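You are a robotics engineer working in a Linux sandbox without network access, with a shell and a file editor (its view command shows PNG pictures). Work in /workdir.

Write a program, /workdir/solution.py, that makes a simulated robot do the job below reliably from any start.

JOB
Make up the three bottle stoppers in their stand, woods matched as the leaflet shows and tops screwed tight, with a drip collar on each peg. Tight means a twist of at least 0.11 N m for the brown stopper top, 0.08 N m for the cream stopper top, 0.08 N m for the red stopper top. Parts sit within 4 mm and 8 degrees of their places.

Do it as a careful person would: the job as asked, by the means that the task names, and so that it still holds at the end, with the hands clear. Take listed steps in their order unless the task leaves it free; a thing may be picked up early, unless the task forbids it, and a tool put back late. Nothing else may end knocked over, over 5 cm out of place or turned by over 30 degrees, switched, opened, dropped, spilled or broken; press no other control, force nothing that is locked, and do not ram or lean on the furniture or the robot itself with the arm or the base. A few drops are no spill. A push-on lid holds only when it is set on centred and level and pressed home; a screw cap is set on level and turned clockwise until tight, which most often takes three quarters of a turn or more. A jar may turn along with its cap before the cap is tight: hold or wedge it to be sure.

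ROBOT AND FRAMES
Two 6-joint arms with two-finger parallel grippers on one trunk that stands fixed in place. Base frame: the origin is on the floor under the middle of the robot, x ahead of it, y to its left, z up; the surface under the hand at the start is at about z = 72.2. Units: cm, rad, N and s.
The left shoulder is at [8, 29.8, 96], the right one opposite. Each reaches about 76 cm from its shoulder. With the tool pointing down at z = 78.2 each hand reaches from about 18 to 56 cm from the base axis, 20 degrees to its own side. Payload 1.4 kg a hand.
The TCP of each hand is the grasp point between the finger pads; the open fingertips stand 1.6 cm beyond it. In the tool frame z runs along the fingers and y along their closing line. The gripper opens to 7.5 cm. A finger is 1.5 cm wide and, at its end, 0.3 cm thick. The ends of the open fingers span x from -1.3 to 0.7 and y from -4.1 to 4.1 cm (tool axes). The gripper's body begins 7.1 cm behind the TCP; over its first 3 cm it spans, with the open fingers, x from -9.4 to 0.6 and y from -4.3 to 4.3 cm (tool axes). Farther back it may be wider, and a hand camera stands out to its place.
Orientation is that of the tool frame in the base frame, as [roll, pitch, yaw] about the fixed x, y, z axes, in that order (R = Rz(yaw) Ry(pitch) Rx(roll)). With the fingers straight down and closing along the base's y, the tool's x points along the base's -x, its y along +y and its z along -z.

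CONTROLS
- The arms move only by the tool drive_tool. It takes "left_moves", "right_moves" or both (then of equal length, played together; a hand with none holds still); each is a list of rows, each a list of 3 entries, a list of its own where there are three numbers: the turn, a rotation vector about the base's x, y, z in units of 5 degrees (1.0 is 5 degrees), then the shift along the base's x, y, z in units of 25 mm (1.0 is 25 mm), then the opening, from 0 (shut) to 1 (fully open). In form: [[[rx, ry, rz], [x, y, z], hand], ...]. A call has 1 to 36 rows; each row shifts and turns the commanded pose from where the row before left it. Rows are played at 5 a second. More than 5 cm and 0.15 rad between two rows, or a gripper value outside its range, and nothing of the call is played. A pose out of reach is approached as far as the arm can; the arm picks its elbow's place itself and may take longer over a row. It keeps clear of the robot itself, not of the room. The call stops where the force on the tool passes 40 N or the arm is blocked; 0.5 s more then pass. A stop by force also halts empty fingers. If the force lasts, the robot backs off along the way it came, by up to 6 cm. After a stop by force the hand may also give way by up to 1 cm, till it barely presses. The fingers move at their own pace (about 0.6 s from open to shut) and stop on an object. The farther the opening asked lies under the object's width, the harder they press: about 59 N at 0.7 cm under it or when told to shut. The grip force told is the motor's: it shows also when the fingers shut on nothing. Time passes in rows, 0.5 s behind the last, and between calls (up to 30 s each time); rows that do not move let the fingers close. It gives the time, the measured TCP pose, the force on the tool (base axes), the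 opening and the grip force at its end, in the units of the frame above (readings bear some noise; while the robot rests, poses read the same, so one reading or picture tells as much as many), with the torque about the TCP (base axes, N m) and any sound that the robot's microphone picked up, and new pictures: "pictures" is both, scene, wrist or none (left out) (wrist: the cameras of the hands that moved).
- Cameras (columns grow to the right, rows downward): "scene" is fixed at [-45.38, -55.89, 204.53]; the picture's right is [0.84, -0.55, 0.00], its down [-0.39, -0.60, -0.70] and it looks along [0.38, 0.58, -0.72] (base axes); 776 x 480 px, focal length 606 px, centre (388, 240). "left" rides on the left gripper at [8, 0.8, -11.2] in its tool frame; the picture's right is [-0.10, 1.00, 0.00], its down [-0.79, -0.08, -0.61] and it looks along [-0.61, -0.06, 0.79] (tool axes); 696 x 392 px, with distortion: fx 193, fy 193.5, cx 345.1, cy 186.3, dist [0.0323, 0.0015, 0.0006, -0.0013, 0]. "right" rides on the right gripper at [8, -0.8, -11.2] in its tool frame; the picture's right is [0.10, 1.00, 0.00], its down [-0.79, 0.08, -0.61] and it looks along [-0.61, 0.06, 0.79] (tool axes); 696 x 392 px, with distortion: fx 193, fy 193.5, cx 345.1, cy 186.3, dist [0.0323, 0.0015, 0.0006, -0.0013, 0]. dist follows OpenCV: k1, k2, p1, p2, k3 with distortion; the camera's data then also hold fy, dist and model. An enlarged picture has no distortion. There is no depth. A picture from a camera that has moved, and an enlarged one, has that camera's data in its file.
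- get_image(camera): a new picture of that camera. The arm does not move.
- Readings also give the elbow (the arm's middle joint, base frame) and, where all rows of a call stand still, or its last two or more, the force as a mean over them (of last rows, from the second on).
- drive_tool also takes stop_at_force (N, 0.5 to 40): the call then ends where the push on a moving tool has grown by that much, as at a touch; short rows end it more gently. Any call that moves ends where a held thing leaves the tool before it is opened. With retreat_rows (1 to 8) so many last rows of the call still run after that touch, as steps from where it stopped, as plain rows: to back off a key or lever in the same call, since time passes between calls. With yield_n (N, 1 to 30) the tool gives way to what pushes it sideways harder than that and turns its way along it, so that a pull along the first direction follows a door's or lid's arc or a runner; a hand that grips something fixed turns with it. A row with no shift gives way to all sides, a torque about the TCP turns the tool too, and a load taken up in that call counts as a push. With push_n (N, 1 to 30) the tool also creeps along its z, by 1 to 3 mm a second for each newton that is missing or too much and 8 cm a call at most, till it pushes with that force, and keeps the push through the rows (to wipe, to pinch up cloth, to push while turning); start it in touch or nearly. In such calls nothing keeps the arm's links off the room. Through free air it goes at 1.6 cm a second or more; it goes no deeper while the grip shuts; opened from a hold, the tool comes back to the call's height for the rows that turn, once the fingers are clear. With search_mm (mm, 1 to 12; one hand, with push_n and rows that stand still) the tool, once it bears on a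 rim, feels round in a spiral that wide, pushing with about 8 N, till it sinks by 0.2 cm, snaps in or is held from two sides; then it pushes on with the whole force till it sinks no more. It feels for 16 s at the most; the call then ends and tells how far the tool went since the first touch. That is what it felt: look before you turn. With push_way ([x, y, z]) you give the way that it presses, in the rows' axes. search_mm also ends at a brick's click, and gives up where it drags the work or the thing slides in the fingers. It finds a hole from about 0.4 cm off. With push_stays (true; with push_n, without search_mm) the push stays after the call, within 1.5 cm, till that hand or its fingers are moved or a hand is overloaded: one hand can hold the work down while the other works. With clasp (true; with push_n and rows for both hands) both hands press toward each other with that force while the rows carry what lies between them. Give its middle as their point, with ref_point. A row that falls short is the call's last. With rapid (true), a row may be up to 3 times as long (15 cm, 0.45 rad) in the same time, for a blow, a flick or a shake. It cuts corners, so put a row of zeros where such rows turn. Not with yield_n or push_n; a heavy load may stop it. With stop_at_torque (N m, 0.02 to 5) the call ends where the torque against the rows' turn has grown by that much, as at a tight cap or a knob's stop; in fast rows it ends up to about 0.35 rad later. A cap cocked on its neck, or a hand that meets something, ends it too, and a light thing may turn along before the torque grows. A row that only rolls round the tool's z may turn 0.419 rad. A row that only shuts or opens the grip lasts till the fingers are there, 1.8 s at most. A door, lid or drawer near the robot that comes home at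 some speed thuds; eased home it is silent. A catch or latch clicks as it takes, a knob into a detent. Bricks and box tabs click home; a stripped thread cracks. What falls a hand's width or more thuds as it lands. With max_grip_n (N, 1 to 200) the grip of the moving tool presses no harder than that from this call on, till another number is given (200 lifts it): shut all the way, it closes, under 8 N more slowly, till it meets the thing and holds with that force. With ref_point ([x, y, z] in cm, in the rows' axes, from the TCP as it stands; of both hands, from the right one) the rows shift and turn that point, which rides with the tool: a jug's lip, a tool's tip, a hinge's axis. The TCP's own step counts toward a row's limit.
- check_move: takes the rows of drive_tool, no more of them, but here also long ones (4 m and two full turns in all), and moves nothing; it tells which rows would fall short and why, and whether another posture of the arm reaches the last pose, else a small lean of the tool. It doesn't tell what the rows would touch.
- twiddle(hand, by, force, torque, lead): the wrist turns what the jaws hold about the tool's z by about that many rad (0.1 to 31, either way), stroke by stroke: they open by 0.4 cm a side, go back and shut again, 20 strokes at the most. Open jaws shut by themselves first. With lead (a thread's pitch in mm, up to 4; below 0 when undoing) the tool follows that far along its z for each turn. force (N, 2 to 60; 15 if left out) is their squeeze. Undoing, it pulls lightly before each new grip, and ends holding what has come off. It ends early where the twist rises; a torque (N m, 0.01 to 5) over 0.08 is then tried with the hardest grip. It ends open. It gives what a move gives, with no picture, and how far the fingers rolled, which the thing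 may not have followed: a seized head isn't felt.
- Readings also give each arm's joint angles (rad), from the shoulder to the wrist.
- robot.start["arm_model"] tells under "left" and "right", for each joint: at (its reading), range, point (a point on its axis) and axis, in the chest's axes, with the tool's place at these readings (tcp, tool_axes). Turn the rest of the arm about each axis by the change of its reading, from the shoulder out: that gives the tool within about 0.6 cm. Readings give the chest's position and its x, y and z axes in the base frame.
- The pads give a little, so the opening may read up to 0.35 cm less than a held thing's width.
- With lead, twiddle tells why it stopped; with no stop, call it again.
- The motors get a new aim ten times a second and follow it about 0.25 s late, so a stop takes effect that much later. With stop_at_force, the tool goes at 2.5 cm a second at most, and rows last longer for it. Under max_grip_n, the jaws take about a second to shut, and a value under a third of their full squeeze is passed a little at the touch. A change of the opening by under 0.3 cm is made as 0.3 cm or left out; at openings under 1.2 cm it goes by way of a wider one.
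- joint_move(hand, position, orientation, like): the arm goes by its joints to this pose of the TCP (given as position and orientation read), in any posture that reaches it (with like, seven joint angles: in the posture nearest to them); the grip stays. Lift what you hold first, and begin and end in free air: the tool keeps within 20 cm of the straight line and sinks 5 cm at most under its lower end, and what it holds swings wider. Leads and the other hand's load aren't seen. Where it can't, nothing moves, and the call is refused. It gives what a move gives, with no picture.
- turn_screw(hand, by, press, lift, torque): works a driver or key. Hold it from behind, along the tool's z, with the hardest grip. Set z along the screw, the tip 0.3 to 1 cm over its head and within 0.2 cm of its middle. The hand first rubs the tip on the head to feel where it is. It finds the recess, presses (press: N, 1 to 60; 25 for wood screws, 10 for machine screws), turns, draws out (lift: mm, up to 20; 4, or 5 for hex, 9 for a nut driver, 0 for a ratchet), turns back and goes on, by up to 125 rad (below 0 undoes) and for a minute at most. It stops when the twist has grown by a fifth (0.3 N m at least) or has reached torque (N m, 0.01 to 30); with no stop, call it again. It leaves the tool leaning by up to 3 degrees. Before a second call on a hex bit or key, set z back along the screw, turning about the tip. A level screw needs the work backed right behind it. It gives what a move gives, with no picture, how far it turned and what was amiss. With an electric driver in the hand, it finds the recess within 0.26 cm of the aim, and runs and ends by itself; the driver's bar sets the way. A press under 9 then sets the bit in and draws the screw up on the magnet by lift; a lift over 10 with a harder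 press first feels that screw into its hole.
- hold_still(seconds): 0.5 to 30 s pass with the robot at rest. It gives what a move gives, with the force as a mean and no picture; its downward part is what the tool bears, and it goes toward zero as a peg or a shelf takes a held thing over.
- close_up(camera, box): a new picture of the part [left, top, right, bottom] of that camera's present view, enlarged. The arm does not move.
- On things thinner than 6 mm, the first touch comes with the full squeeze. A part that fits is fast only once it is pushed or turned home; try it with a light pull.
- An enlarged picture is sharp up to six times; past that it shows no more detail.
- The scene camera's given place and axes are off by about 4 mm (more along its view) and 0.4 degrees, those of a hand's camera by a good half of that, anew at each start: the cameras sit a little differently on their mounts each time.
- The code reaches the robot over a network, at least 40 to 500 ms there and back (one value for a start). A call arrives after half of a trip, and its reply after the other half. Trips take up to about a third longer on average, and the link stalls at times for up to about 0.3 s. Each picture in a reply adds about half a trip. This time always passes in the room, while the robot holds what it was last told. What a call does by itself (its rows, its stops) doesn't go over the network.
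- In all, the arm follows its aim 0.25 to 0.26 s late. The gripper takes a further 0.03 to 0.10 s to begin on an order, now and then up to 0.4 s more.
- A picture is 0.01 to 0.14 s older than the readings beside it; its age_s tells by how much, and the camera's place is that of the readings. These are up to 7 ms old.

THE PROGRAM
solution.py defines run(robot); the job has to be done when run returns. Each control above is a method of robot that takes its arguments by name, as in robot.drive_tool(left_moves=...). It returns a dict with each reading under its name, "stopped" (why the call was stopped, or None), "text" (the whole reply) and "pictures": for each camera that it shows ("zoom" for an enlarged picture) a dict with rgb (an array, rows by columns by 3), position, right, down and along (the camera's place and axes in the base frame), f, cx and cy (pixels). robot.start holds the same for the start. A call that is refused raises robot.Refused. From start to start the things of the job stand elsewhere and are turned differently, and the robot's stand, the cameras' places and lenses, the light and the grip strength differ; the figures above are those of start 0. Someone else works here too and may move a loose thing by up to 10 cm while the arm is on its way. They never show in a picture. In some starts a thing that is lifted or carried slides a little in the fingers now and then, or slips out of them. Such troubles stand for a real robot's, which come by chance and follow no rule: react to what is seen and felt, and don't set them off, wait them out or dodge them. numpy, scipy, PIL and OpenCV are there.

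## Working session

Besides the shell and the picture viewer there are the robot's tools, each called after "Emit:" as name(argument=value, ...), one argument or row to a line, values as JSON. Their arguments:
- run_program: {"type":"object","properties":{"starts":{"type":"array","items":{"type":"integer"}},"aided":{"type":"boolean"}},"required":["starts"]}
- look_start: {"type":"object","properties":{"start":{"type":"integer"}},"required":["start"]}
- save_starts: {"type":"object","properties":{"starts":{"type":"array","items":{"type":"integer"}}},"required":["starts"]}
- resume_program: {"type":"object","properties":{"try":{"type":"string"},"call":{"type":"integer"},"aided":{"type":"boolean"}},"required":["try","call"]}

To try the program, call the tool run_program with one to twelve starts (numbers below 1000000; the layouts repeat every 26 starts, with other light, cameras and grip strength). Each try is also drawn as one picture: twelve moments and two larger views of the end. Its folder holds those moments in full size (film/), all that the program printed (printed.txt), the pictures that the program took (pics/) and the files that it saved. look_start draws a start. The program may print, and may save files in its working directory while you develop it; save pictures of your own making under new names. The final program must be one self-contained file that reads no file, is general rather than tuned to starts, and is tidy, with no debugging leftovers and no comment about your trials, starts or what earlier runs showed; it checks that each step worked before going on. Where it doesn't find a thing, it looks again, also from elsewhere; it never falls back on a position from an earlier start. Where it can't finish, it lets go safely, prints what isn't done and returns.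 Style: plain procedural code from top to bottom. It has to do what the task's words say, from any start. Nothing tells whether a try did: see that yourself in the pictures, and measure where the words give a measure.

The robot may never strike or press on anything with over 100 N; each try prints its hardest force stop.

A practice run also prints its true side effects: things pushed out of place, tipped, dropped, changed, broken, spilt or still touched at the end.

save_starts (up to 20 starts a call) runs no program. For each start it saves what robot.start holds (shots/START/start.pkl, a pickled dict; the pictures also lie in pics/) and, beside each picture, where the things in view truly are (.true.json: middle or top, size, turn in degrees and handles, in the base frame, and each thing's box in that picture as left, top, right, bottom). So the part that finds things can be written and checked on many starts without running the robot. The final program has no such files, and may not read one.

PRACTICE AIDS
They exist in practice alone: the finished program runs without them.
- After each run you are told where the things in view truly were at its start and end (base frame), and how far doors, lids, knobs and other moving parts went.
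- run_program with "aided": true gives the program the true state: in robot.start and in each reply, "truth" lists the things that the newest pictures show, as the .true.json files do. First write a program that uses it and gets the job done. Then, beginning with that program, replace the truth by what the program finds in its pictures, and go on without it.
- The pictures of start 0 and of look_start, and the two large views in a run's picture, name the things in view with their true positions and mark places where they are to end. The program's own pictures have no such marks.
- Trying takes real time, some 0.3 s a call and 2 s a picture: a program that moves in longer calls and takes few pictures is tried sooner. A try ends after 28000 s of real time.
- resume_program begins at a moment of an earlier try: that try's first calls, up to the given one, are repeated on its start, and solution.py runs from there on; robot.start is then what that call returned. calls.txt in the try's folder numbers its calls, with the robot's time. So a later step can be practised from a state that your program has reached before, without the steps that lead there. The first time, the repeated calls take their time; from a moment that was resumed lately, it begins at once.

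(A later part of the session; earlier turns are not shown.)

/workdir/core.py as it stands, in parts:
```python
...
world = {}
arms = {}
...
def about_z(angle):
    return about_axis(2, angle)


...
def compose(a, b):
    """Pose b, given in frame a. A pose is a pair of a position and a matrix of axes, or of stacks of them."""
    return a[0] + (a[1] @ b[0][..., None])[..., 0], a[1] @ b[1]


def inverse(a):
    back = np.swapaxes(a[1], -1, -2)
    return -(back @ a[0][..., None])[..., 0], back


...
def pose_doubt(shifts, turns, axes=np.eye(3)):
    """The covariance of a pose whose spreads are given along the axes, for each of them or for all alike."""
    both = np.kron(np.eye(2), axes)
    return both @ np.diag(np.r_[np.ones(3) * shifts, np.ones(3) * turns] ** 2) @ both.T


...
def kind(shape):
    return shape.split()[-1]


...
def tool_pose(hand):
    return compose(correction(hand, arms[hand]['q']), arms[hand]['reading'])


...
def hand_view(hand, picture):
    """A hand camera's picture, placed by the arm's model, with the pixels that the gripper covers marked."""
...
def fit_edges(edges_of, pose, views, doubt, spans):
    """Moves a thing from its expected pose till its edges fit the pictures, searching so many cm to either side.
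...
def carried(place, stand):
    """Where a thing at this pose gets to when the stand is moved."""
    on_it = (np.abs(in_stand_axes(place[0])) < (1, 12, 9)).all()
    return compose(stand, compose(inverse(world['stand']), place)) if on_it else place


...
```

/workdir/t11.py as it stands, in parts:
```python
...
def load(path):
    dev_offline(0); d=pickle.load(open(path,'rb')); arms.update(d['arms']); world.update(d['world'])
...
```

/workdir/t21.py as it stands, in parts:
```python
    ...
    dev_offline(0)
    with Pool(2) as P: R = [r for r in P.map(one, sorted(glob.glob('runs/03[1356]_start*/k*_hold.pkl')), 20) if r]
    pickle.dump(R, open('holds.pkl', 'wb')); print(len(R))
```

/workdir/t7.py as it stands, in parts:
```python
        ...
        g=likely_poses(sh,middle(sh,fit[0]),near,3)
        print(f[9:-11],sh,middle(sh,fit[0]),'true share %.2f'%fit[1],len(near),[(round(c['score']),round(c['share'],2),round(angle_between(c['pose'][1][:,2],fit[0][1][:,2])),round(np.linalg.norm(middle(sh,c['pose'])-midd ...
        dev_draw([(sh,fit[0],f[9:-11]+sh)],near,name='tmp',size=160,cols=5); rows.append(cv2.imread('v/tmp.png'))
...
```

```bash
cd /workdir && cat src/c_search.py | grep -v '#dev$'; grep -n "^def \|^[A-Z_]* =" src/c_parts.py src/d_motion.py src/f_planning.py dev.py | cut -c1-150
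```

```text
# ---------------------------------------------------------------- finding the parts

# The ways that each shape may lie: the tilt of its axis, and into how many headings that is split.
POSTURES = {'cone': ((0, 1), (64, 30), (77, 30), (91, 30)), 'ring': ((0, 1), (36, 10), (65, 12), (90, 16)),
            'collar': ((0, 1), (26, 10), (60, 12), (90, 16)), 'red top': ((0, 1), (80, 14), (105, 14), (180, 1)),
            'brown top': ((0, 1), (72, 18), (100, 18)), 'cream top': ((0, 1), (70, 14), (90, 18), (110, 14))}
POSTURES.update({shape: ((75, 45), (84, 45)) for shape in TOP_HEIGHTS})

# The woods and the steel against the grey board: logarithms of red to green, green to blue and brightness.
COLOURS = {'red': (0.72, 0.18, -0.45), 'brown': (0.3, 0.2, -0.57), 'cream': (0.06, 0.11, 0.35),
           'steel': (0.03, 0.0, -0.2)}
COLOUR_SPREADS = {'red': (0.13, 0.1, 0.2), 'brown': (0.06, 0.08, 0.2), 'cream': (0.04, 0.05, 0.22),
                  'steel': (0.06, 0.07, 0.4)}

# The share of its edges that a picture has to show for a part to count as found.
ENOUGH = {'cone': 0.32, 'ring': 0.45, 'top': 0.45, 'stopper': 0.32, 'collar': 0.45}


def known_things(but=()):
    """The shapes and poses of the pegs and of the parts whose places are known."""
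    return ([('peg', on_stand(y, STAND[1][2])) for y in PEGS.values()]
            + [(part['shape'], part['pose']) for part in world['parts']
               if part['pose'] is not None and not among(part, but)])


def gradients(view, blur):
    """The products of a picture's gradients across and down, relative to its brightness."""
    soft = softened(view, blur)
    gain = 100 / (50 + soft.mean(2, keepdims=True)) * math.hypot(blur, 1.1) / 8
    across, down = cv2.Sobel(soft, -1, 1, 0) * gain, cv2.Sobel(soft, -1, 0, 1) * gain
    return np.dstack([(across * across).sum(2), (across * down).sum(2), (down * down).sum(2)])


def gradient_across(tensor, normals):
    """The square of the gradient along each normal."""
    x, y = normals[..., 0], normals[..., 1]
    return tensor[..., 0] * x * x + 2 * tensor[..., 1] * x * y + tensor[..., 2] * y * y


def search_on_table(score, centre, spread):
    """The x, y and turn within the spread round a centre that get the best score, and that score."""
    draws = np.random.default_rng(0).uniform(-1, 1, (9000, 3))
    trials = centre + draws * spread
    for count, shrink in ((12, 0.1), (6, 0.03), (3, 0.01)):
        scores = np.concatenate([score(some) for some in np.array_split(trials, 9)])
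        trials = (trials[np.argsort(-scores)[:count], None] + draws[:150] * spread * shrink).reshape(-1, 3)
    scores = score(trials)
    return trials[scores.argmax()], scores.max()


def find_leaflet(views):
    """Finds the leaflet's easel as the white sheet behind the board."""
    rim = [(way, z) for way in (-1, 1) for z in np.arange(1, 20, 2.0) / 15 - 1]
    rim += [(y, -1) for y in np.arange(-0.95, 1, 0.1)]
    inner, outer = [np.array([(0, y * (21.06 + out), 15 + z * (15 + out)) for y, z in rim]) for out in (-0.5, 0.5)]
    views = [view for view in views if in_picture(view, np.array([[27, y, 1.0] for y in range(-20, 21, 5)])).sum() > 2]

    def frames(trials):
        return trials * (1, 1, 0) + (TABLE + 0.63) * UP, about_z(trials[..., 2]) @ about_y(LEAFLET_LEAN)

    def score(trials):
        places, axes = frames(trials)
        total = np.zeros(len(trials))
        for view in views:
            pixels = [project(view, places[:, None] + points @ np.swapaxes(axes, 1, 2)) for points in (inner, outer)]
            white, beside = [colours_at(view, p)[..., 2] for p in pixels]
            free = in_frame(view, pixels[0]) & in_frame(view, pixels[1])
            total += (np.clip((white - beside) / (white + beside + 40), -0.15, 0.15) * free).sum(1)
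        return total

    best, merit = search_on_table(score, np.array([26.0, 0, 0]), np.array([9, 22, 0.45]))
    if merit > 3:
        world['leaflet'] = frames(best)


def busy_pixels(view, known):
    """Where a picture shows edges that no known thing accounts for, and where it can't tell."""
    tensor = gradients(view, 0.7)
    busy = np.clip(np.sqrt(tensor[..., 0] + tensor[..., 2]) / 8 - 0.6, 0, 1)
    edges = visible_edges(view, np.vstack([furniture_edges(), box_edges(RACK, 1.0, True),
                                           placed_edges(box_edges(STAND, 1.0, True), world['stand'])]))
    for a, b in zip(*[np.int32(np.rint(project(view, edges[:, :3] + way * edges[:, 3:6]))) for way in (-0.55, 0.55)]):
        cv2.line(busy, a, b, 0, 5)
    covered = view['blocked'].copy()
    solids = [pose[0] + skin(shape) @ pose[1].T for shape, pose in known]
    if world['leaflet'] is not None:
        sheet = np.array([(0, y, z) for y in np.linspace(-21.3, 21.3, 9) for z in (-0.9, 5, 10, 15)])
        solids.append(world['leaflet'][0] + sheet @ world['leaflet'][1].T)
    for points in solids:
        ahead = points[unit(points - view['eye'][0]) @ view['eye'][1][:, 2] > 0.3]
        if len(ahead) > 2:
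            cv2.fillConvexPoly(covered, cv2.convexHull(np.int32(np.rint(project(view, ahead)))), 255)
    busy[cv2.dilate(covered, np.ones((7, 7), np.uint8)) > 0] = 0
    return busy, covered


def busy_spots(views, known):
    """Places on the board and the table where the pictures agree on something lying or standing, the surest first."""
    grid = np.moveaxis(np.mgrid[-18.5:32:0.25, -52:58:0.25, 0:1][..., 0], 0, -1)
    grid[..., 2] = surface_height(grid)
    total, weight = np.zeros((2, 3) + grid.shape[:2])
    for view in views:
        busy, covered = busy_pixels(view, known)
        for level, height in enumerate((1.3, 3.5, 6.3)):
            points = grid + height * UP
            pixels, far = project(view, points), np.linalg.norm(points - view['eye'][0], axis=-1)
            seen = np.float32(in_sight(view, points) & (far < 55) & (sample(covered, pixels) == 0))
            shown = cv2.GaussianBlur(seen, (0, 0), 5)
            density = cv2.GaussianBlur(sample(busy, pixels) * seen, (0, 0), 5) / (shown + 0.01) * 25 / far
            trust = shown ** 3 * (25 / far) ** 2
            total[level] += trust * np.log(1 + density / 0.02)
            weight[level] += trust
    low, half_way, high = total / (weight + 0.2)
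    vote = np.float32(np.maximum(low, 1.1 * np.minimum(half_way, high)))
    long_edges = [cv2.morphologyEx(vote, cv2.MORPH_OPEN, np.ones(line, np.uint8)) for line in ((1, 99), (99, 1))]
    vote -= 0.8 * np.maximum(*long_edges)
    peaks = (vote == cv2.dilate(vote, np.ones((13, 13), np.uint8))) & (vote > 0.5)
    return list(grid[peaks][np.argsort(-vote[peaks])] + 1.4 * UP)


def best_views(views, point, count):
    """The sharpest pictures of a place, each from another side."""
    around = point + np.array([[0, 0, 0], [2, 0, 0], [-2, 0, 0], [0, 2, 0], [0, -2, 0], [0, 0, 3]])
    merits = [in_sight(view, around).mean() ** 3 * view['focal'][0] / np.linalg.norm(view['eye'][0] - point)
              for view in views]
    chosen = []
    for i in np.argsort(merits)[::-1]:
        if merits[i] > 1 and all(np.linalg.norm(views[i]['eye'][0] - other['eye'][0]) > 2 for other in chosen):
            chosen.append(views[i])
    return chosen[:count]


def resting_scores(shape, axes, spot, views, tensors):
    """For each turn, where round a spot the resting shape has its edges on the most gradient, and that score."""
    half = axes[:, :, 2] * length(shape) / 2
    reach_out = max(2.0, 0.38 * length(shape))
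    steps = np.array([(x, y, 0.0) for x in np.arange(-reach_out, reach_out + 0.1, 0.4)
                      for y in np.arange(-reach_out, reach_out + 0.1, 0.4) if math.hypot(x, y) < reach_out + 0.2])
    hull = skin(shape)[::2] @ np.swapaxes(axes, 1, 2) - half[:, None]
    centres = spot * (1, 1, 0) + steps + np.zeros((len(axes), 1, 1))
    centres[..., 2] = (surface_height(centres[:, :, None] + hull[:, None], 0.3) - hull[:, None, :, 2]).max(-1)
    usual = np.median(centres, 1)
    scores = np.zeros(centres.shape[:2])
    for view, whole in zip(views, tensors):
        points, tangents, shown = outline(shape, (usual - half, axes), view['eye'][0])
        which = np.nonzero(shown & in_sight(view, points) & (np.arange(shown.shape[1]) % 2 == 0))
        pixels, normals = edge_normals(view, points[which], tangents[which])
        shifts = project(view, centres) - project(view, usual)[:, None]
        tensor = sample(whole, np.float32(pixels)[:, None] + np.float32(shifts)[which[0]])
        across = gradient_across(tensor, np.float32(normals)[:, None])
        strength = np.sqrt(np.maximum(3 * across - 2 * (tensor[..., 0] + tensor[..., 2]), 0))
        scores += np.float32(which[0] == np.arange(len(axes))[:, None]) @ (strength / (strength + 7) - 0.3)
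    return centres[np.arange(len(axes)), scores.argmax(1)] - half, scores.max(1)


def likely_poses(shape, spot, views, tensors):
    """The three likeliest of a shape's resting poses round a spot that are not alike, with their scores."""
    axes = np.array([about_z(2 * math.pi * i / ways) @ about_y(math.radians(tilt))
                     for tilt, ways in POSTURES[shape] for i in range(ways)])
    batches = [resting_scores(shape, some, spot, views, tensors) for some in np.array_split(axes, len(axes) // 15)]
    feet, scores = [np.concatenate(column) for column in zip(*batches)]
    best = []
    for i in np.argsort(-scores):
        if len(best) < 3 and all(angle_between(axes[i, :, 2], pose[1][:, 2]) > 40 for _, pose in best):
            best.append((scores[i], (feet[i], axes[i])))
    return best


def colour_of(shape, pose, views):
    """The colour of a part's outer faces that look up, against the board's grey."""
    corners = np.array(PROFILES[shape], float)
    steps = np.roll(corners, -1, 0) - corners
    angles = np.arange(16) * math.pi / 8
    faces = [(corner + step * share, unit(step[::-1] * (1, -1))) for corner, step in zip(corners, steps)
             for share in (0.35, 0.65) if step[1] >= 0 and np.linalg.norm(step) > 0.5]
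    points = pose[0] + np.vstack([round_axis(*place, angles) for place, _ in faces]) @ pose[1].T
    normals = np.vstack([round_axis(*normal, angles) for _, normal in faces]) @ pose[1].T
    colours = []
    for view in views:
        good = ((unit(view['eye'][0] - points) * normals).sum(1) > 0.35) & in_sight(view, points)
        good &= normals[:, 2] > min(0.4, normals[good, 2].max(initial=0) - 0.1)
        if good.sum() > 4 and board_grey(view) is not None:
            colour = np.median(colours_at(view, project(view, points[good])), 0)
            red, green, blue = np.log((colour + 3) / board_grey(view))
            colours.append((red - green, green - blue, (red + green + blue) / 3))
    return np.median(colours, 0) if colours else None


def colour_miss(colour, wood):
    return 3.0 if colour is None else float(np.linalg.norm((colour - COLOURS[wood]) / COLOUR_SPREADS[wood]))


def fits_at(spot, views, shapes, known):
    """The shapes that may lie at a spot, each with its fitted pose and the share and number of edges met."""
    blurs = [round(0.13 * view['focal'][0] / np.linalg.norm(view['eye'][0] - spot)) for view in views]
    tensors = [gradients(view, min(max(blur, 1), 8)) for view, blur in zip(views, blurs)]
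    guesses = [(score, shape, pose) for shape in shapes for score, pose in likely_poses(shape, spot, views, tensors)]
    least = max(0.0, 0.25 * max(score for score, _, _ in guesses))
    doubt = pose_doubt((0.5, 0.5, 0.3), 0.2)
    fits = [(shape, *fit_part(shape, pose, views, doubt, others=known))
            for score, shape, pose in guesses if score > least]
    fits.sort(key=lambda fit: ENOUGH[kind(fit[0])] - fit[2])
    for i, (shape, pose, share, _) in enumerate(fits[:3]):
        if not -0.15 < share - ENOUGH[kind(shape)] < 0.22:
            break
        fits[i] = shape, *fit_round_about(shape, pose, views, doubt, known)
    return fits


def candidates(views, wanted, known, spots):
    """Fitted parts of the wanted shapes and woods at the spots, the most convincing first."""
    found = []
    for spot in spots:
        near = best_views(views, spot, 4)
        if len(near) < 2:
            continue
        for shape, pose, share, count in fits_at(spot, near, sorted({shape for shape, _ in wanted}), known):
            colour = colour_of(shape, pose, near)
            for wood in sorted({wood for other, wood in wanted if other == shape}):
                miss = 0.0 if kind(shape) == 'stopper' else colour_miss(colour, wood)
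                merit = share * min(1.0, count / 120) - 0.07 * max(0.0, miss - 2) - 0.005 * miss
                found.append((merit - ENOUGH[kind(shape)], shape, wood, pose))
    return sorted(found, key=lambda fit: -fit[0])


def rests_freely(shape, pose):
    """Whether a part at this pose lies on something and sinks into nothing."""
    points = np.vstack([pose[0] + skin(shape) @ pose[1].T, middle(shape, pose)])
    gap = furniture_distance(points).min()
    for other, place in known_things():
        gap = min(gap, part_distance(points, other, place).min())
        if np.linalg.norm(middle(other, place) - middle(shape, pose)) < 1.4:
            return False
    return -0.45 < gap < 0.5


def lost_parts():
    held = [arm['held'] for arm in arms.values()]
    return [part for part in world['parts'] if part['pose'] is None and not among(part, held)]


def recognise(views, spots):
    """Gives the lost parts the poses of what is found at the spots."""
    wanted = [(part['shape'], part['wood']) for part in lost_parts()]
    for merit, shape, wood, pose in candidates(views, wanted, known_things(), spots):
        takers = [part for part in lost_parts() if (part['shape'], part['wood']) == (shape, wood)]
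        if merit > 0 and takers and rests_freely(shape, pose):
            takers[0]['pose'] = pose
src/c_parts.py:3:def distance_table(profile):
src/c_parts.py:9:def outline_table(profile, bands):
src/c_parts.py:27:DISTANCES = {shape: distance_table(profile) for shape, profile in PROFILES.items()}
src/c_parts.py:28:OUTLINES = {shape: outline_table(profile, CONE_BANDS if kind(shape) in ('cone', 'stopper') else ())
src/c_parts.py:32:def local_distance(points, shape):
src/c_parts.py:38:def part_distance(points, shape, pose):
src/c_parts.py:42:def length(shape):
src/c_parts.py:46:def middle(shape, pose):
src/c_parts.py:50:def reversed_pose(shape, pose):
src/c_parts.py:54:def round_axis(radius, height, angle):
src/c_parts.py:58:def skin(shape):
src/c_parts.py:63:def outline(shape, pose, origin):
src/c_parts.py:85:def hidden_by(others, points, origin):
src/c_parts.py:96:def fit_edges(edges_of, pose, views, doubt, spans):
src/c_parts.py:130:def fit_part(shape, pose, views, doubt, spans=(0.5, 0.5, 0.4, 0.3, 0.25, 0.2, 0.15, 0.15), others=()):
src/c_parts.py:144:def fit_round_about(shape, pose, views, doubt, others=()):
src/d_motion.py:4:PAD = np.array([-0.05, 0.0, 1.0])
src/d_motion.py:7:FINGER = [(1.45, 0.15, (0.55, 0.1, -0.4)), (0.8, 0.22, (0.5, -0.3, -1.05)), (0.0, 0.28, (0.45, -0.6, -1.7)),
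src/d_motion.py:10:PALM = ([(x, y, -7.8, 1.3) for x in (0, -2.7, -5.4, -8.1) for y in (-4.8, -2.4, 0, 2.4, 4.8)]
src/d_motion.py:14:def hand_balls(hand, opening):
src/d_motion.py:24:def gaps(poses, balls, but=()):
src/d_motion.py:42:def loaded_balls(hand):
src/d_motion.py:54:LEAD = np.array([0.8, 0.8, 1.3, 0.04, 0.04, 0.04])
src/d_motion.py:55:STIFFNESS = np.array([8000, 8000, 8000, 1000, 1000, 1000])
src/d_motion.py:57:GRAZE = 10.0
src/d_motion.py:60:def joint_path(start, goal):
src/d_motion.py:64:def raised(hand, q):
src/d_motion.py:75:def route(hand, goal):
src/d_motion.py:108:def travel_to_joints(hand, goal):
src/d_motion.py:119:def travel(hand, pose):
src/d_motion.py:127:def move(hand, pose, pace=0.4):
src/d_motion.py:137:def nudge(hand, step, pace=0.4):
src/d_motion.py:143:def steer(hand, local, goal, heights):
src/d_motion.py:153:def grip(hand, opening, force=FULL_GRIP):
src/d_motion.py:158:def pressing(hand, pose, point, push):
src/f_planning.py:4:WAISTS = {'cone': 4.7, 'ring': 0.9, 'collar': 1.2, 'red top': 2.15, 'brown top': 2.7, 'cream top': 1.9}
src/f_planning.py:5:RESTS = {'cone': (76,), 'ring': (0, 20), 'collar': (0, 20), 'red top': (0, 87), 'brown top': (0, 72),
src/f_planning.py:9:REVERSIBLE = ('ring', 'collar')
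src/f_planning.py:11:SPARE = 1.5
src/f_planning.py:12:REGRASP = 3.0
src/f_planning.py:13:STROKE = 60
src/f_planning.py:16:def tool_turns(cants, leans):
src/f_planning.py:23:LEVEL_TURNS = tool_turns([0], range(-35, 66, 5))
src/f_planning.py:24:ALL_TURNS = tool_turns([0, -10, 10, -20, 20, -28, 28], [*range(-35, 41, 5), 42, 44, *range(46, 53), 55, 60, 65])
src/f_planning.py:27:def waist(shape, pose):
src/f_planning.py:31:def lacking(have, least, ample):
src/f_planning.py:36:def pose_costs(hand, poses, openings, but):
src/f_planning.py:52:def pinches(shape, pose, turns):
src/f_planning.py:63:def lies_in_hand(shape, axis, turns):
src/f_planning.py:71:def seat_costs(hand, shape, seat, poses, openings, but):
src/f_planning.py:80:def clear_spots(part):
src/f_planning.py:91:def poses_on_spot(shape, spot, tilt):
src/f_planning.py:99:def rolling_cost(shape, pose):
src/f_planning.py:106:def way_stations(part):
src/f_planning.py:120:def plan(part, seat):
src/f_planning.py:162:def holding_poses(hold, pose, step=10):
src/f_planning.py:168:def best_station(hand, part, hold, stations):
src/f_planning.py:182:def best_seating(hand, part, hold, seat):
dev.py:4:def dev_log(*a):
dev.py:10:def dev_call(control, arguments, reply):
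dev.py:21:def dev_slim(view):
dev.py:23:def dev_fat(view):
dev.py:26:def dev_save(name, obj):
dev.py:32:def dev_offline(start=0):
dev.py:35:def dev_truth(hand=None, show=True):
dev.py:43:def dev_near(point, radius=6):
dev.py:45:def dev_state(name):
dev.py:49:def dev_resume(robot, path):
dev.py:61:def dev_survey(path):
dev.py:73:def dev_draw(items, views, name='m', size=200, cols=8):
dev.py:91:def dev_turn(T):
dev.py:94:def dev_miss(part, pose):
dev.py:104:def dev_peek(hand):
dev.py:106:def dev_shot(name, view, items, stand=None):
dev.py:116:def dev_hook(*a): pass
dev.py:118:def dev_stand():
dev.py:121:def dev_keep(name, view, **data):
dev.py:128:def dev_missing(views, spots):
```

```bash
cd /workdir && cat dev.py | cut -c1-200; sed -n 24,135p src/d_motion.py | grep -v '#dev$'; sed -n 96,128p src/c_parts.py; sed -n 4,8p src/f_planning.py; sed -n 160,190p src/f_planning.py; grep -n '#dev' src/e_looking.py src/g_handling.py | cut -c1-170; grep -l "STAND" runs/*/log* 2>/dev/null | wc -l; ls runs/046_start93 | head
```

```text
import pickle as _pickle, time as _time, os as _os
np.set_printoptions(precision=2, suppress=True, linewidth=220)
_dev = dict(n=0, time=0, truth=None, t0=_time.time(), quiet=False, offline=False)
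def dev_log(*a):
    s = ' '.join(str(np.round(x, 2)) if isinstance(x, (float, np.floating)) else str(x) for x in a)
    if _dev['offline']:
        if not _dev['quiet']: print(s)
        return
    with open('log.txt', 'a') as f: f.write(f"[{_dev['n']} {_dev['time']:.0f}s] {s}\n")
def dev_call(control, arguments, reply):
    _dev['n'] += 1
    _dev['time'] = reply.get('time', _dev['time'])
    if reply.get('truth'): _dev['truth'] = reply['truth']
    extra = [l for l in reply['text'].split('\n') if not l.startswith(('time', 'left', 'right', 'chest', 'pictures', 'truth', 'stops so far')) and 'times; it has' not in l and not l.startswith('taken'
    if control == 'drive_tool':
        for h in arms:
            if h + '_moves' in arguments:
                F = np.array(reply.get(h + '_ft_force', [0, 0, 0]))
                if np.linalg.norm(F) > 26 or reply['stopped']: dev_log('  force', h, F, 'q', arms[h]['q'], 'w', arms[h]['width'])
    if reply['stopped'] or extra: dev_log('  call', control, {k: v for k, v in arguments.items() if 'moves' not in k and k != 'pictures'}, 'STOPPED' if reply['stopped'] else '', '|'.join(extra)[:300])
def dev_slim(view):
    return {k: (cv2.imencode('.png', v)[1] if k == 'blocked' else v) for k, v in view.items() if k not in ('smooth', 'gradients', 'rgb')}
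def dev_fat(view):
    v = dict(view); v['jpg'] = v.get('jpg', v.get('rgb')); v['rgb'] = cv2.imdecode(v['jpg'], -1); v['blocked'] = cv2.imdecode(v['blocked'], -1)
    v['smooth'] = np.uint16(cv2.GaussianBlur(v['rgb'] * SHADES, (0, 0), 0.8)); return v
def dev_save(name, obj):
    _pickle.dump(obj, open(name + '.pkl', 'wb'))

class _Offline:
    class Refused(Exception): pass
    def __init__(self, start): self.start = start
def dev_offline(start=0):
    _dev['offline'] = True
    begin(_Offline(_pickle.load(open(f'/workdir/shots/{start}/start.pkl', 'rb'))))
def dev_truth(hand=None, show=True):
    """truth in the board frame"""
    out = []
    for t in _dev['truth'] or []:
        if 'board' in t['name']: _dev['board'] = np.array(t['centre'][:2] + [73.4])
    for t in _dev['truth'] or []:
        out.append(dict(t, c=np.array(t['centre']) - _dev['board']))
    return out
def dev_near(point, radius=6):
    return '; '.join(f"{t['name'].split()[0]} {t['name'].split()[-1]} {t['c']} y{t['yaw']:.0f} t{t['tilt']}" for t in dev_truth() if np.linalg.norm((t['c'] - point)[:2]) < radius and 'board' not in t[
def dev_state(name):
    import resource; dev_log('  rss', resource.getrusage(resource.RUSAGE_SELF).ru_maxrss // 1024, 'cpu', int(_time.process_time()))
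    A = {h: dict(a, **({'sample view': dev_slim(a['sample view'])} if 'sample view' in a else {})) for h, a in arms.items()}
    dev_save('s%04d_%s' % (_dev['n'], name.replace(' ', '_')), dict(arms=A, world={k: v for k, v in world.items() if k not in ('robot', 'vote')}, n=_dev['n'], board=_dev.get('board')))
def dev_resume(robot, path):
    d = _pickle.load(open(path, 'rb'))
    begin(robot); arms.update(d['arms']); world.update(d.get('world', {})); _dev['n'] = d.get('n', 0); _dev['board'] = d.get('board')
    for a in arms.values():
        if 'sample view' in a: a['sample view'] = dev_fat(a['sample view'])
    old = {h: arms[h]['reading'] for h in arms}
    take_readings(robot.start)
    for h in arms:
        off = difference(old[h], arms[h]['reading'])
        if np.abs(off).max() > 0.3: arms[h]['aim'] = arms[h]['reading']; dev_log('resume differs', h, off)
    return d

def dev_survey(path):
    """load a survey offline"""
    d = _pickle.load(open(path, 'rb')); dev_offline(0); arms.update(d['arms'])
    views = [dev_fat(v) for v in d['views'] + d.get('more', [])]; _dev['spots'] = d.get('spots')
    for v in views:
        half = v['width']/2
        for side in (-1, 1):
            c = [(x, side*(half+out), z) for x, z, th in ((0.9, 1.8, 0.5), (-0.7, 1.8, 0.5), (0.9, -4.5, 2.6), (0.9, -6.0, 2.6), (-9.4, -4.2, 1.0)) for out in (-0.05, th)]
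            e = compose(inverse(v['reading']), v['given'])
            cv2.fillConvexPoly(v['blocked'], cv2.convexHull(np.round(project(v, np.array(c), e)).astype(np.int32)), 255)
    _dev['truth'] = d['truth']
    return views
def dev_draw(items, views, name='m', size=200, cols=8):
    """items: (shape, pose, label); one row of crops for each"""
    rows = []
    for shape, pose, label in items:
        c = middle(shape, pose); crops = []
        good = [v for v in views if in_picture(v, c[None])[0]]
        good.sort(key=lambda v: np.linalg.norm(v['eye'][0]-c)/v['focal'][0])
        for v in good[:cols]:
            px = project(v, c); rad = (length(shape)/2+1.6)*np.abs(project(v, c+0.1*np.eye(3))-px).max()/0.1
            k = size/2/rad; M = np.array([[k, 0, size/2-k*px[0]], [0, k, size/2-k*px[1]]])
            im = cv2.warpAffine(v['rgb'], M, (size, size), flags=cv2.INTER_CUBIC)
            P, T, s = outline(shape, pose, v['eye'][0]); s &= in_sight(v, P)
            for p in project(v, P[s]): cv2.circle(im, tuple(np.round((M@np.r_[p, 1])*16).astype(int)), 10 if size < 300 else 16, (0, 255, 0), -1, cv2.LINE_AA, 4)
            crops.append(im)
        crops += [np.zeros((size, size, 3), np.uint8)]*(cols-len(crops))
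        row = np.hstack(crops); cv2.putText(row, label, (2, 12), 0, 0.42, (0, 255, 255)); rows.append(row)
    cv2.imwrite(f'/workdir/v/{name}.png', np.vstack(rows)[..., ::-1])

def dev_turn(T):
    z=T[1][:,2]; y=T[1][:,1]; h=math.degrees(math.atan2(-y[0],y[1])); cant=math.degrees(math.asin(y[2]))
    return f"h{h:.0f} l{math.degrees(math.atan2(z@direction(h,90),-z[2])):.0f}"+(f" c{cant:.0f}" if abs(cant)>2 else '')
def dev_miss(part, pose):
    """estimate minus truth"""
    if not _dev['truth']: return ''
    shape = part['shape']
    if kind(shape) == 'stopper': shape = 'cone'
    try: T = [t for t in dev_truth() if t['name'].split()[-1] == kind(shape)]
    except Exception: return 'no board'
    if not T: return 'no truth'
    c = middle(shape, pose); t = min(T, key=lambda t: np.linalg.norm(t['c'] - c))
    return f"err {c - t['c']} tilt {angle_between(pose[1][:, 2], UP):.1f}/{t['tilt']}"
def dev_peek(hand):
    return ''
def dev_shot(name, view, items, stand=None):
    if _dev['offline']: return
    im = cv2.imdecode(view['jpg'], -1); pts = []
    for shape, pose in items:
        P, T, s = outline(shape, pose, view['eye'][0]); pts.append(P[s])
    if stand is not None: pts.append(stand_outline(stand, view)[0])
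    for P in pts:
        for p in project(view, P): cv2.circle(im, tuple(np.round(p*16).astype(int).tolist()), 18, (0, 255, 0), -1, cv2.LINE_AA, 4)
    cv2.putText(im, f"{_dev['n']} {name}", (4, 22), 0, 0.8, (255, 255, 0), 2)
    cv2.imwrite(f"z{_dev['n']:04d}_{name}.jpg", im[..., ::-1])
def dev_hook(*a): pass

def dev_stand():
    try: return [f"true {t['c'][:2]} {t['yaw']}" for t in dev_truth() if t['name'].endswith('stand')]
    except Exception: return ''
def dev_keep(name, view, **data):
    if _dev['offline']: return
    v = dev_slim(view)
    try: T = dev_truth()
    except Exception: T = None
    dev_save('k%04d_%s' % (_dev['n'], name), dict(data, view=v, truth=T))

def dev_missing(views, spots):
    if _dev['offline'] or _dev.get('missing', 0) > 3: return
    _dev['missing'] = _dev.get('missing', 0) + 1
    dev_state('missing')
    try: T = dev_truth()
    except Exception: T = None
    dev_save('m%04d' % _dev['n'], dict(views=[dev_slim(v) for v in views], spots=spots, truth=T))
def gaps(poses, balls, but=()):
    """For each pose, the least gap from the balls to the surfaces below and to everything else."""
    points = poses[0][..., None, :] + balls[..., :3] @ np.swapaxes(poses[1], -1, -2)
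    local = in_stand_axes(points)
    below = np.minimum(points[..., 2] - TABLE, box_distance(points, BOARD))
    over_stand = (np.abs(local[..., :2]) < STAND[1][:2]).all(-1)
    below = np.minimum(below, np.where(over_stand, local[..., 2] - STAND[1][2], np.inf))
    beside = np.minimum(box_distance(points, RACK), box_distance(local, (STAND[0], STAND[1] - 0.6 * UP)))
    beside = np.minimum(beside, body_distance(points) - 1.5)
    low, high = points.reshape(-1, 3).min(0) - 12, points.reshape(-1, 3).max(0) + 12
    for shape, pose in known_things(but):
        if (pose[0] > low).all() and (pose[0] < high).all():
            beside = np.minimum(beside, part_distance(points, shape, pose))
    if world['leaflet'] is not None:
        beside = np.minimum(beside, box_distance((points - world['leaflet'][0]) @ world['leaflet'][1], LEAFLET))
    return (below - balls[..., 3]).min(-1), (beside - balls[..., 3]).min(-1)


def loaded_balls(hand):
    arm = arms[hand]
    balls = hand_balls(hand, max(arm['opening'], arm['width']))
    if arm['held'] is None:
        return balls
    points = arm['hold'][0] + skin(arm['held']['shape']) @ arm['hold'][1].T
    return np.vstack([balls, np.c_[points, np.zeros(len(points))]])


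# ---------------------------------------------------------------- moving

# How far the aim may lead the reading, and how stiff the joints are (N cm for a rad).
LEAD = np.array([0.8, 0.8, 1.3, 0.04, 0.04, 0.04])
STIFFNESS = np.array([8000, 8000, 8000, 1000, 1000, 1000])
# What a route counts as being short of room where it may touch something.
GRAZE = 10.0


def joint_path(start, goal):
    return np.linspace(start, goal, int(np.abs(goal - start).max() / 0.06) + 2)


def raised(hand, q):
    """Joint angles over these: with the tool shifted up and back, or else with the whole arm swung up."""
    pose = link_frames(hand, q, arms[hand]['errors'])[-1]
    back = unit((shoulder(hand) - pose[0]) * (1, 1, 0))
    lifts = [rough_joints(hand, shifted(pose, up * UP + pull * back))
             for up, pull in ((3, 0), (6, 0), (6, 3), (10, 0), (10, 4), (14, 2), (14, 8), (20, 12))]
    swings = [q + angle * np.array([0, -1, elbow, wrist, 0, 0])
              for angle in (0.1, 0.25) for elbow, wrist in ((0, 0), (0.5, 0), (0, 0.7))]
    return [q] + [lift for lift in lifts + swings if joint_room(lift) > min(0.06, joint_room(q) - 0.01)]


def route(hand, goal):
    """Joint angles that lead to the goal by way of raised poses, and how much the room on the way is short of ample."""
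    arm = arms[hand]
    balls = loaded_balls(hand)

    def clear(q):
        below, beside = gaps(link_frames(hand, q, arm['errors'])[-1], balls)
        return np.minimum(0.4 * below, beside)

    def fault(a, b):
        path = joint_path(a, b)
        places, room = link_frames(hand, path, arm['errors'])[-1][0], clear(path)
        wanted = np.min([gap - 0.15 + 0.2 * np.linalg.norm((places - place) * (1.5, 1.5, 0.2), axis=1)
                         for place, gap in ends], 0)
        return max(0.0, (np.minimum(wanted, 3.0) - room).max()) + GRAZE * (room < np.minimum(wanted, 0.7) - 0.4).any()

    ends = [(link_frames(hand, q, arm['errors'])[-1][0], clear(q)) for q in (arm['q'], goal)]
    ups = [(q, fault(arm['q'], q)) for q in raised(hand, arm['q'])]
    downs = [(q, fault(q, goal)) for q in raised(hand, goal)]
    ways = [(f + g, np.abs(np.diff([arm['q'], a, b, goal], axis=0)).max(1).sum() / 30, a, b)
            for a, f in ups for b, g in downs]
    least, stops, short = math.inf, None, GRAZE
    for at_ends, way, a, b in sorted(ways, key=lambda way: way[0] + way[1]):
        if at_ends + way < least:
            faults = at_ends + fault(a, b)
            if faults + way < least:
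                least, stops, short = faults + way, [arm['q'], a, b, goal], faults
    if short >= GRAZE:
        raise Trouble('there is no clear way for the arm')
    return stops, short


def travel_to_joints(hand, goal):
    """Follows a route, slowly where it is narrow."""
    stops, short = route(hand, goal)
    readings = []
    for a, b in zip(stops, stops[1:]):
        if np.abs(a - b).max() > 1e-6:
            readings += list(zip(*link_frames(hand, joint_path(a, b)[1:])[-1]))
    if readings:
        drive(hand, readings, 1.0 if short < 0.4 else 0.4)


def travel(hand, pose):
    """Brings the TCP to a pose through free air."""
    q = reach(hand, pose)[0]
    if joint_room(q) < 0:
        raise Trouble('a pose is out of reach')
    travel_to_joints(hand, q)


def move(hand, pose, pace=0.4):
    """Moves the TCP straight to a pose; the aim keeps its lead over the reading, to make up for sag and friction."""
    arm = arms[hand]
    q, reading = reach(hand, pose)
    if not np.isfinite(q).all():
        raise Trouble('a pose is out of reach')
    lead = np.clip(difference(arm['reading'], arm['aim']), -LEAD, LEAD)
    drive(hand, [nudged(reading, lead)], pace, rests=0)

def fit_edges(edges_of, pose, views, doubt, spans):
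    """Moves a thing from its expected pose till its edges fit the pictures, searching so many cm to either side.

    Each of several pictures may be a little off. Tells the pose, the share of edges met and their number.
    """
    expected, slips = pose, np.zeros((len(views), 3))
    stiffness = np.eye(6 + slips.size) / (0.07 if len(views) > 1 else 1e-3) ** 2
    stiffness[:6, :6] = np.linalg.inv(doubt)
    share, count = 0.0, 0
    for span in spans:
        slopes, rows = [], []
        for i, view in enumerate(views):
            points, tangents = edges_of(shifted(pose, slips[i]), view)
            if len(points) < 8:
                continue
            pixels, normals = edge_normals(view, points, tangents)
            across = ((project(view, points + 1e-3 * np.eye(3)[:, None]) - pixels) * normals).sum(2).T / 1e-3
            scale = np.linalg.norm(across, axis=1)
            offsets, strength = find_edges(view, pixels, normals, max(span * np.median(scale), 1.5))
            noise = np.hypot(0.4, 0.012 * scale)
            slopes.append(np.c_[across, np.cross(points - pose[0], across), np.kron(np.eye(len(views))[i], across)]
                          / noise[:, None])
            trust = np.clip(strength / 6 - 0.3, 0, 1)
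            rows.append(np.c_[offsets / noise, trust, np.maximum(span * scale, 1.5) / noise])
        if not rows:
            break
        offsets, trust, width = np.vstack(rows).T
        change, _, rest = robust_step(np.vstack(slopes), offsets, 0.3 * trust, 0.3 * width, stiffness,
                                      np.r_[difference(pose, expected), -slips.ravel()])
        pose, slips = nudged(pose, change), slips + change[6:].reshape(-1, 3)
        share, count = (trust * np.exp(-(rest / 2) ** 2)).mean(), len(rest)
    return pose, share, count

WAISTS = {'cone': 4.7, 'ring': 0.9, 'collar': 1.2, 'red top': 2.15, 'brown top': 2.7, 'cream top': 1.9}
RESTS = {'cone': (76,), 'ring': (0, 20), 'collar': (0, 20), 'red top': (0, 87), 'brown top': (0, 72),
         'cream top': (0, 90)}
WAISTS.update({shape: height + WAISTS[top] for shape, (top, height) in TOP_HEIGHTS.items()})
RESTS.update({shape: (82,) for shape in TOP_HEIGHTS})


def holding_poses(hold, pose, step=10):
    """The tool poses that bring a held part to a pose, all round its axis."""
    spins = about_z(np.radians(np.arange(0, 360, step)))
    return compose((pose[0], pose[1] @ spins), inverse(hold))


def best_station(hand, part, hold, stations):
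    """The cost, the part's pose and the tool's pose for putting a held part down where it is best taken on from."""
    best = math.inf, None, None
    for station in sorted(stations, key=lambda station: station['to come']):
        if station['to come'] < best[0]:
            poses = holding_poses(hold, station['pose'])
            costs, short = pose_costs(hand, poses, 6.5, [part])
            costs += 6 * poses[1][:, 2, 1] ** 2 + rolling_cost(part['shape'], station['pose'])
            i = costs.argmin()
            if costs[i] + station['to come'] < best[0]:
                best = costs[i] + station['to come'], station['pose'], (poses[0][i] + short[i] * UP, poses[1][i])
    return best


def best_seating(hand, part, hold, seat):
    """The cost and the tool's pose for bringing a held part to its seat."""
    poses = holding_poses(hold, shifted(seat, 0.4 * UP))
    costs = seat_costs(hand, part['shape'], seat, poses, 2 * max(r for r, _ in PROFILES[part['shape']]) + 0.8, [part])
    i = costs.argmin()
    return costs[i], (poses[0][i] - 0.4 * UP, poses[1][i])
src/e_looking.py:85:        dev_log('  follow', spread, share, count, difference(old, pose) * [1, 1, 1, 57, 57, 57]) if spread or share < 0.55 else None  #dev
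src/e_looking.py:94:    dev_log('  by board', stand_shift(view, pose), stand_shift(by_board, compose(by_board['eye'], compose(inverse(view['eye']), pose))))  #dev
src/e_looking.py:98:    dev_log('STAND', new[0], math.degrees(math.atan2(new[1][1, 0], new[1][0, 0])), share, count, dev_stand())  #dev
src/g_handling.py:28:    dev_log('confirm', title(part), [round(fit[1], 2) for fit in fits], count, 'moved', middle(shape, found) - middle(shape, pose), dev_miss(part, fo
src/g_handling.py:29:    dev_shot('confirm', zoom, [(shape, found)])  #dev
src/g_handling.py:49:    dev_keep('hold', zoom, shape=shape, expected=expected, spread=spread, tool=tool)  #dev
src/g_handling.py:50:    dev_log('SLID', [round(float(fit[1] * fit[2])) for fit in fits]) if pose is not fits[0][0] else None  #dev
src/g_handling.py:51:    dev_log('hold', title(arm['held']), share, _, 'slid', (middle(shape, pose) - middle(shape, expected)) @ tool[1], np.degrees(np.cross(expected[1][
src/g_handling.py:52:    dev_shot('hold', zoom, [(shape, pose)])  #dev
src/g_handling.py:70:        dev_log('PLAN', title(part), hand, way['cost'], dev_turn(way['pose']), 'opening', way['opening'], 'stations', len(way['stations']))  #dev
src/g_handling.py:92:    dev_log('gripped', arm['width'], 'of', way['opening'] - SPARE, 'waist', waist(shape, hold))  #dev
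src/g_handling.py:117:    dev_log('PUT DOWN', title(part), dev_turn(tool), middle(part['shape'], pose))  #dev
src/g_handling.py:136:        dev_log('seating', cost, dev_turn(tool), 'detour', detour[0])  #dev
src/g_handling.py:159:    dev_log('  stand', share, _, difference(world['stand'], stand) * [1, 1, 1, 57, 57, 57])  #dev
src/g_handling.py:166:        dev_shot('entry', zoom, [], pose)  #dev
src/g_handling.py:174:        dev_shot('entry', zoom, [(target, pose)])  #dev
src/g_handling.py:175:    dev_log('  entry', share, _, seen - entry, 'nominal', seen - on_stand(y, ENTRY[kind(shape)])[0])  #dev
src/g_handling.py:204:                dev_log('  relevel', angle_between(compose(tool_pose(hand), arm['hold'])[1][:, 2], UP))  #dev
src/g_handling.py:213:        dev_log('peck', i, 'from', (foot_of_held(hand) - entry) @ np.array([outward, sideways, UP]).T)  #dev
src/g_handling.py:217:            dev_log('   at', (foot_of_held(hand) - entry) @ np.array([outward, sideways, UP]).T)  #dev
src/g_handling.py:231:        dev_log('  home', foot_of_held(hand) - entry, left)  #dev
src/g_handling.py:252:    dev_keep('seat', views[0], shape=shape, seat=seat, others=others, stand=world['stand']) if views else None  #dev
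src/g_handling.py:253:    dev_log('SEATED?', title(part), place, [round(fit[1], 2) for fit in fits], _, pose[0] - seat[0], angle_between(pose[1][:, 2], UP), dev_miss(part
src/g_handling.py:254:    dev_shot('seated', views[0], [(shape, pose)]) if views else None  #dev
14
calls.txt
film
film.png
k0118_hold.pkl
k0122_hold.pkl
k0127_hold.pkl
k0137_seat.pkl
k0149_hold.pkl
k0153_hold.pkl
k0158_hold.pkl
```

```bash
cd /workdir && grep -H "STAND" runs/*/log.txt | cut -c1-150 | tail -40; echo; echo "stand share in find_entry (046,044,043):"; cat runs/04[346]_*/log.txt | grep "   stand " | awk '{print $4, $5}' | python -c "
import sys,numpy as np
a=np.array([[float(x) for x in l.split()] for l in sys.stdin]); print(len(a)); print('share pct',np.percentile(a[:,0],[0,0.2,1,2,5,25,50])); print('count pct',np.percentile(a[:,1],[0,0.2,1,2,5,25,50])); print(sorted(map(tuple,a.tolist()))[:25]); print(sorted(map(tuple,a[:,::-1].tolist()))[:20])"; echo "entry share"; cat runs/04[346]_*/log.txt | grep "   entry " | awk '{print $4, $5}' | python -c "
import sys,numpy as np
a=np.array([[float(x) for x in l.split()] for l in sys.stdin]); print(len(a)); print('share pct',np.percentile(a[:,0],[0,0.2,1,2,5,25,50])); print(sorted(map(tuple,a.tolist()))[:25])"; grep -h "follow" runs/04[346]_*/log.txt | wc -l
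```

```text
runs/031_start0/log.txt:[741 944s] STAND [ 7.   -0.21  0.  ] -0.21 0.72 75 ['true [6.1 0. ] -90.0']
runs/031_start0/log.txt:[744 947s] STAND [ 5.34 -0.03 -0.  ] -0.42 0.6 114 ['true [6.1 0. ] -90.0']
runs/031_start0/log.txt:[770 974s] STAND [ 6.12 -0.08 -0.  ] -0.08 0.61 78 ['true [6.1 0. ] -90.0']
runs/031_start16/log.txt:[462 722s] STAND [9.59 2.02 0.  ] 7.96 0.65 100 ['true [8.7 1.6] -82.0']
runs/031_start16/log.txt:[465 728s] STAND [9.08 1.75 0.  ] 7.86 0.7 177 ['true [8.7 1.6] -82.0']
runs/031_start16/log.txt:[702 1151s] STAND [8.62 1.69 0.  ] 7.86 0.63 54 ['true [8.7 1.6] -82.0']
runs/033_start8/log.txt:[115 150s] STAND [ 6.45 -0.31  0.  ] 1.12 0.82 116 ['true [ 6.5 -0.4] -89.0']
runs/033_start9/log.txt:[109 160s] STAND [ 6.81 -0.36  0.  ] 1.9 0.77 109 ['true [ 6.8 -0.4] -88.0']
runs/035_start18/log.txt:[163 194s] STAND [ 5.63 -0.4  -0.  ] 0.72 0.7 109 ['true [ 6.  -0.1] -90.0']
runs/035_start18/log.txt:[189 221s] STAND [ 6.   -0.01  0.  ] 0.31 0.8 92 ['true [ 6.  -0.1] -90.0']
runs/039_start51/log.txt:[618 766s] STAND [5.86 0.47 0.  ] 0.24 0.66 82 ['true [5.8 0.2] -90.0']
runs/040_start61/log.txt:[141 172s] STAND [ 6.45 -0.41  0.  ] 0.69 0.74 111 []
runs/040_start63/log.txt:[219 292s] STAND [ 6.29 -0.12 -0.  ] 1.16 0.8 99 []
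runs/040_start65/log.txt:[142 187s] STAND [ 6.6  -0.22 -0.  ] 1.56 0.77 163 []
runs/042_start65/log.txt:[142 178s] STAND [ 6.75 -0.31 -0.  ] 1.64 0.76 166 ['true [ 6.7 -0.3] -88.0']
runs/043_start67/log.txt:[365 445s] STAND [ 5.55 -0.   -0.  ] -0.07 0.66 55 []
runs/043_start67/log.txt:[455 593s] STAND [ 5.97 -0.13 -0.  ] -0.62 0.56 51 []
runs/043_start67/log.txt:[682 924s] STAND [6.78 0.48 0.  ] -0.23 0.71 139 []
runs/043_start67/log.txt:[751 1045s] STAND [ 5.98  0.01 -0.  ] 0.13 0.78 80 []
runs/043_start70/log.txt:[198 224s] STAND [ 5.82 -0.39 -0.  ] 0.87 0.72 108 []
runs/043_start70/log.txt:[230 255s] STAND [ 6.07  0.05 -0.  ] 0.37 0.82 88 []
runs/044_start77/log.txt:[127 156s] STAND [6.01 0.46 0.  ] 0.28 0.71 121 []
runs/044_start77/log.txt:[184 214s] STAND [5.97 0.01 0.  ] 0.02 0.69 86 []
runs/044_start77/log.txt:[751 972s] STAND [6.01 0.48 0.  ] 0.17 0.81 83 []
runs/044_start77/log.txt:[839 1066s] STAND [ 6.06 -0.09 -0.  ] -0.2 0.78 119 []
runs/046_start96/log.txt:[190 228s] STAND [ 5.74 -0.36 -0.  ] 0.8 0.72 108 []
runs/046_start96/log.txt:[237 278s] STAND [ 5.89  0.03 -0.  ] -0.59 0.58 76 []

stand share in find_entry (046,044,043):
955
share pct [0.13   0.2054 0.4154 0.5208 0.58   0.67   0.73  ]
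count pct [ 23.    33.54  44.54  50.    56.    90.5  118.  ]
[(0.13, 40.0), (0.16, 69.0), (0.21, 23.0), (0.23, 60.0), (0.35, 108.0), (0.36, 50.0), (0.36, 133.0), (0.37, 45.0), (0.39, 41.0), (0.41, 136.0), (0.42, 56.0), (0.44, 61.0), (0.45, 63.0), (0.46, 66.0), (0.5, 65.0), (0.51, 42.0), (0.51, 81.0), (0.52, 62.0), (0.52, 127.0), (0.52, 138.0), (0.53, 64.0), (0.53, 126.0), (0.53, 142.0), (0.54, 39.0), (0.55, 50.0)]
[(23.0, 0.21), (29.0, 0.71), (34.0, 0.98), (39.0, 0.54), (39.0, 0.64), (40.0, 0.13), (41.0, 0.39), (42.0, 0.51), (43.0, 0.61), (44.0, 0.81), (45.0, 0.37), (45.0, 0.67), (47.0, 0.66), (47.0, 0.74), (47.0, 0.75), (48.0, 0.66), (49.0, 0.65), (49.0, 0.67), (49.0, 0.68), (50.0, 0.36)]
entry share
955
share pct [0.     0.     0.2908 0.37   0.46   0.54   0.6   ]
[(0.0, 0.0), (0.0, 0.0), (0.0, 0.0), (0.15, 14.0), (0.16, 21.0), (0.19, 15.0), (0.25, 15.0), (0.26, 21.0), (0.26, 22.0), (0.28, 30.0), (0.3, 19.0), (0.32, 21.0), (0.32, 22.0), (0.32, 22.0), (0.32, 44.0), (0.33, 58.0), (0.34, 13.0), (0.37, 21.0), (0.37, 23.0), (0.37, 46.0), (0.37, 56.0), (0.37, 62.0), (0.38, 18.0), (0.38, 68.0), (0.39, 15.0)]
197
```

```bash
cd /workdir && export OMP_NUM_THREADS=1
python build.py; cat t11.py; ls runs/046_start93 | grep '^s' | tr '\n' ' '; cat > t35.py <<'EOF'
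from t11 import *
import core, glob, os, json, pickle, copy
def pic(path):
    d = json.load(open(path)); d['rgb'] = cv2.imread(path[:-5] + '.png')[..., ::-1].copy(); return d
def wide_views(run):
    """(n, kind, view, state) for looks with a held part"""
    js = sorted(glob.glob(run + '/pics/*_left.json') + glob.glob(run + '/pics/*_right.json'), key=lambda f: int(os.path.basename(f).split('_')[0]))
    pos = np.array([json.load(open(f))['position'] for f in js])
    states = sorted(glob.glob(run + '/s[0-9]*.pkl'))
    for k in sorted(glob.glob(run + '/k*_hold.pkl')):
        d = pickle.load(open(k, 'rb')); z = d['view']; n = int(os.path.basename(k)[1:5])
        if d['spread'] != 0.15 or z['tool'][0][2] > 24: continue
        i = np.linalg.norm(pos - z['given'][0], axis=1).argmin()
        s = [f for f in states if int(os.path.basename(f)[1:5]) <= n][-1]
        load(s)
        hand = z['hand']; arm = arms[hand]
        arm.update(q=z['q'], reading=z['reading'], width=z['width'])
        v = hand_view(hand, pic(js[i]))
        v['eye'] = compose(z['eye'], compose(inverse(z['given']), v['given'])); v['tool'] = z['tool']
        arm['held'] = dict(shape=d['shape']); arm['hold'] = compose(inverse(tool_pose(hand)), d['expected'])
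        if kind(d['shape']) == 'stopper':
            for p in world['parts']:
                if p['pose'] is not None and np.linalg.norm((p['pose'][0] - d['expected'][0])[:2]) < 2.5: p['pose'] = None
        yield n, d['shape'], v
def falsify(rng, true):
    a = rng.uniform(0, 2 * math.pi); r = rng.uniform(2, 10)
    new = true[0] + r * np.array([math.cos(a), math.sin(a), 0]), about_z(rng.uniform(-0.5, 0.5)) @ true[1]
    put(new)
def put(new):
    for part in world['parts']:
        if part['pose'] is not None: part['pose'] = carried(part['pose'], new)
    world['stand'] = new
EOF
cat > t36.py <<'EOF'
from t35 import *
rng = np.random.default_rng(0)
D = pose_doubt((0.2, 0.2, 0.1), (0.003, 0.003, 0.01)); S = (0.4, 0.3, 0.2, 0.15)
rows = []
for run in sorted(glob.glob('runs/046_start*')):
    last = -100
    for n, shape, v in wide_views(run):
        if n < last + 8: continue
        last = n
        _, s0, c0 = fit_edges(stand_outline, world['stand'], [v], D, S)
        # moved stand: emulate by pasting nothing; use the model shifted, seen from the same eye
        true = world['stand']; out = []
        for _ in range(3):
            falsify(rng, true)
            out.append(fit_edges(stand_outline, world['stand'], [v], D, S)[1:])
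            put(true)
        rows.append([s0, c0] + [x for o in out for x in o])
a = np.array(rows); np.save('v/shares.npy', a)
print(len(a), 'true share', np.percentile(a[:, 0], [0, 1, 2, 5, 25, 50]).round(2))
f = a[:, 2:].reshape(-1, 2)
print('false share', np.percentile(f[:, 0], [50, 75, 90, 95, 99, 100]).round(2), 'with count>=30', np.percentile(f[f[:, 1] >= 30, 0], [50, 75, 90, 95, 99, 100]).round(2))
EOF
time python t36.py
```

```text
from core import *
import pickle, sys, glob
def load(path):
    dev_offline(0); d=pickle.load(open(path,'rb')); arms.update(d['arms']); world.update(d['world'])
if __name__=='__main__':
    load(sorted(glob.glob('runs/028_start2/s065*trouble.pkl'))[1])
    hand='right'; arm=arms[hand]; part=arm['held']; shape=part['shape']
    print(len(clear_spots(part)), clear_spots(part))
    for tilt in (82,60,45,20,0):
        for spot in clear_spots(part)[:8]:
            best=min(pose_costs(hand,holding_poses(arm['hold'],pose),6.5,[part])[0].min() for pose in poses_on_spot(shape,spot,tilt)[::2])
            print(tilt,spot,best)
s0106_found.pkl s0137_steel_cone.pkl s0170_steel_cone.pkl s0201_steel_cone.pkl s0232_brown_ring.pkl s0285_red_ring.pkl s0324_cream_ring.pkl s0448_trouble.pkl s0464_found.pkl s0624_cream_top.pkl s0745_red_top.pkl s0922_brown_top.pkl s0978_red_collar.pkl s1011_red_collar.pkl s1047_found.pkl solution.py 177 true share [0.13 0.31 0.35 0.54 0.66 0.73]
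false share [0.11 0.15 0.19 0.22 0.31 0.45] with count>=30 [0.11 0.15 0.19 0.22 0.32 0.45]
real	1m44.708s
user	0m56.598s
sys	0m1.500s
```

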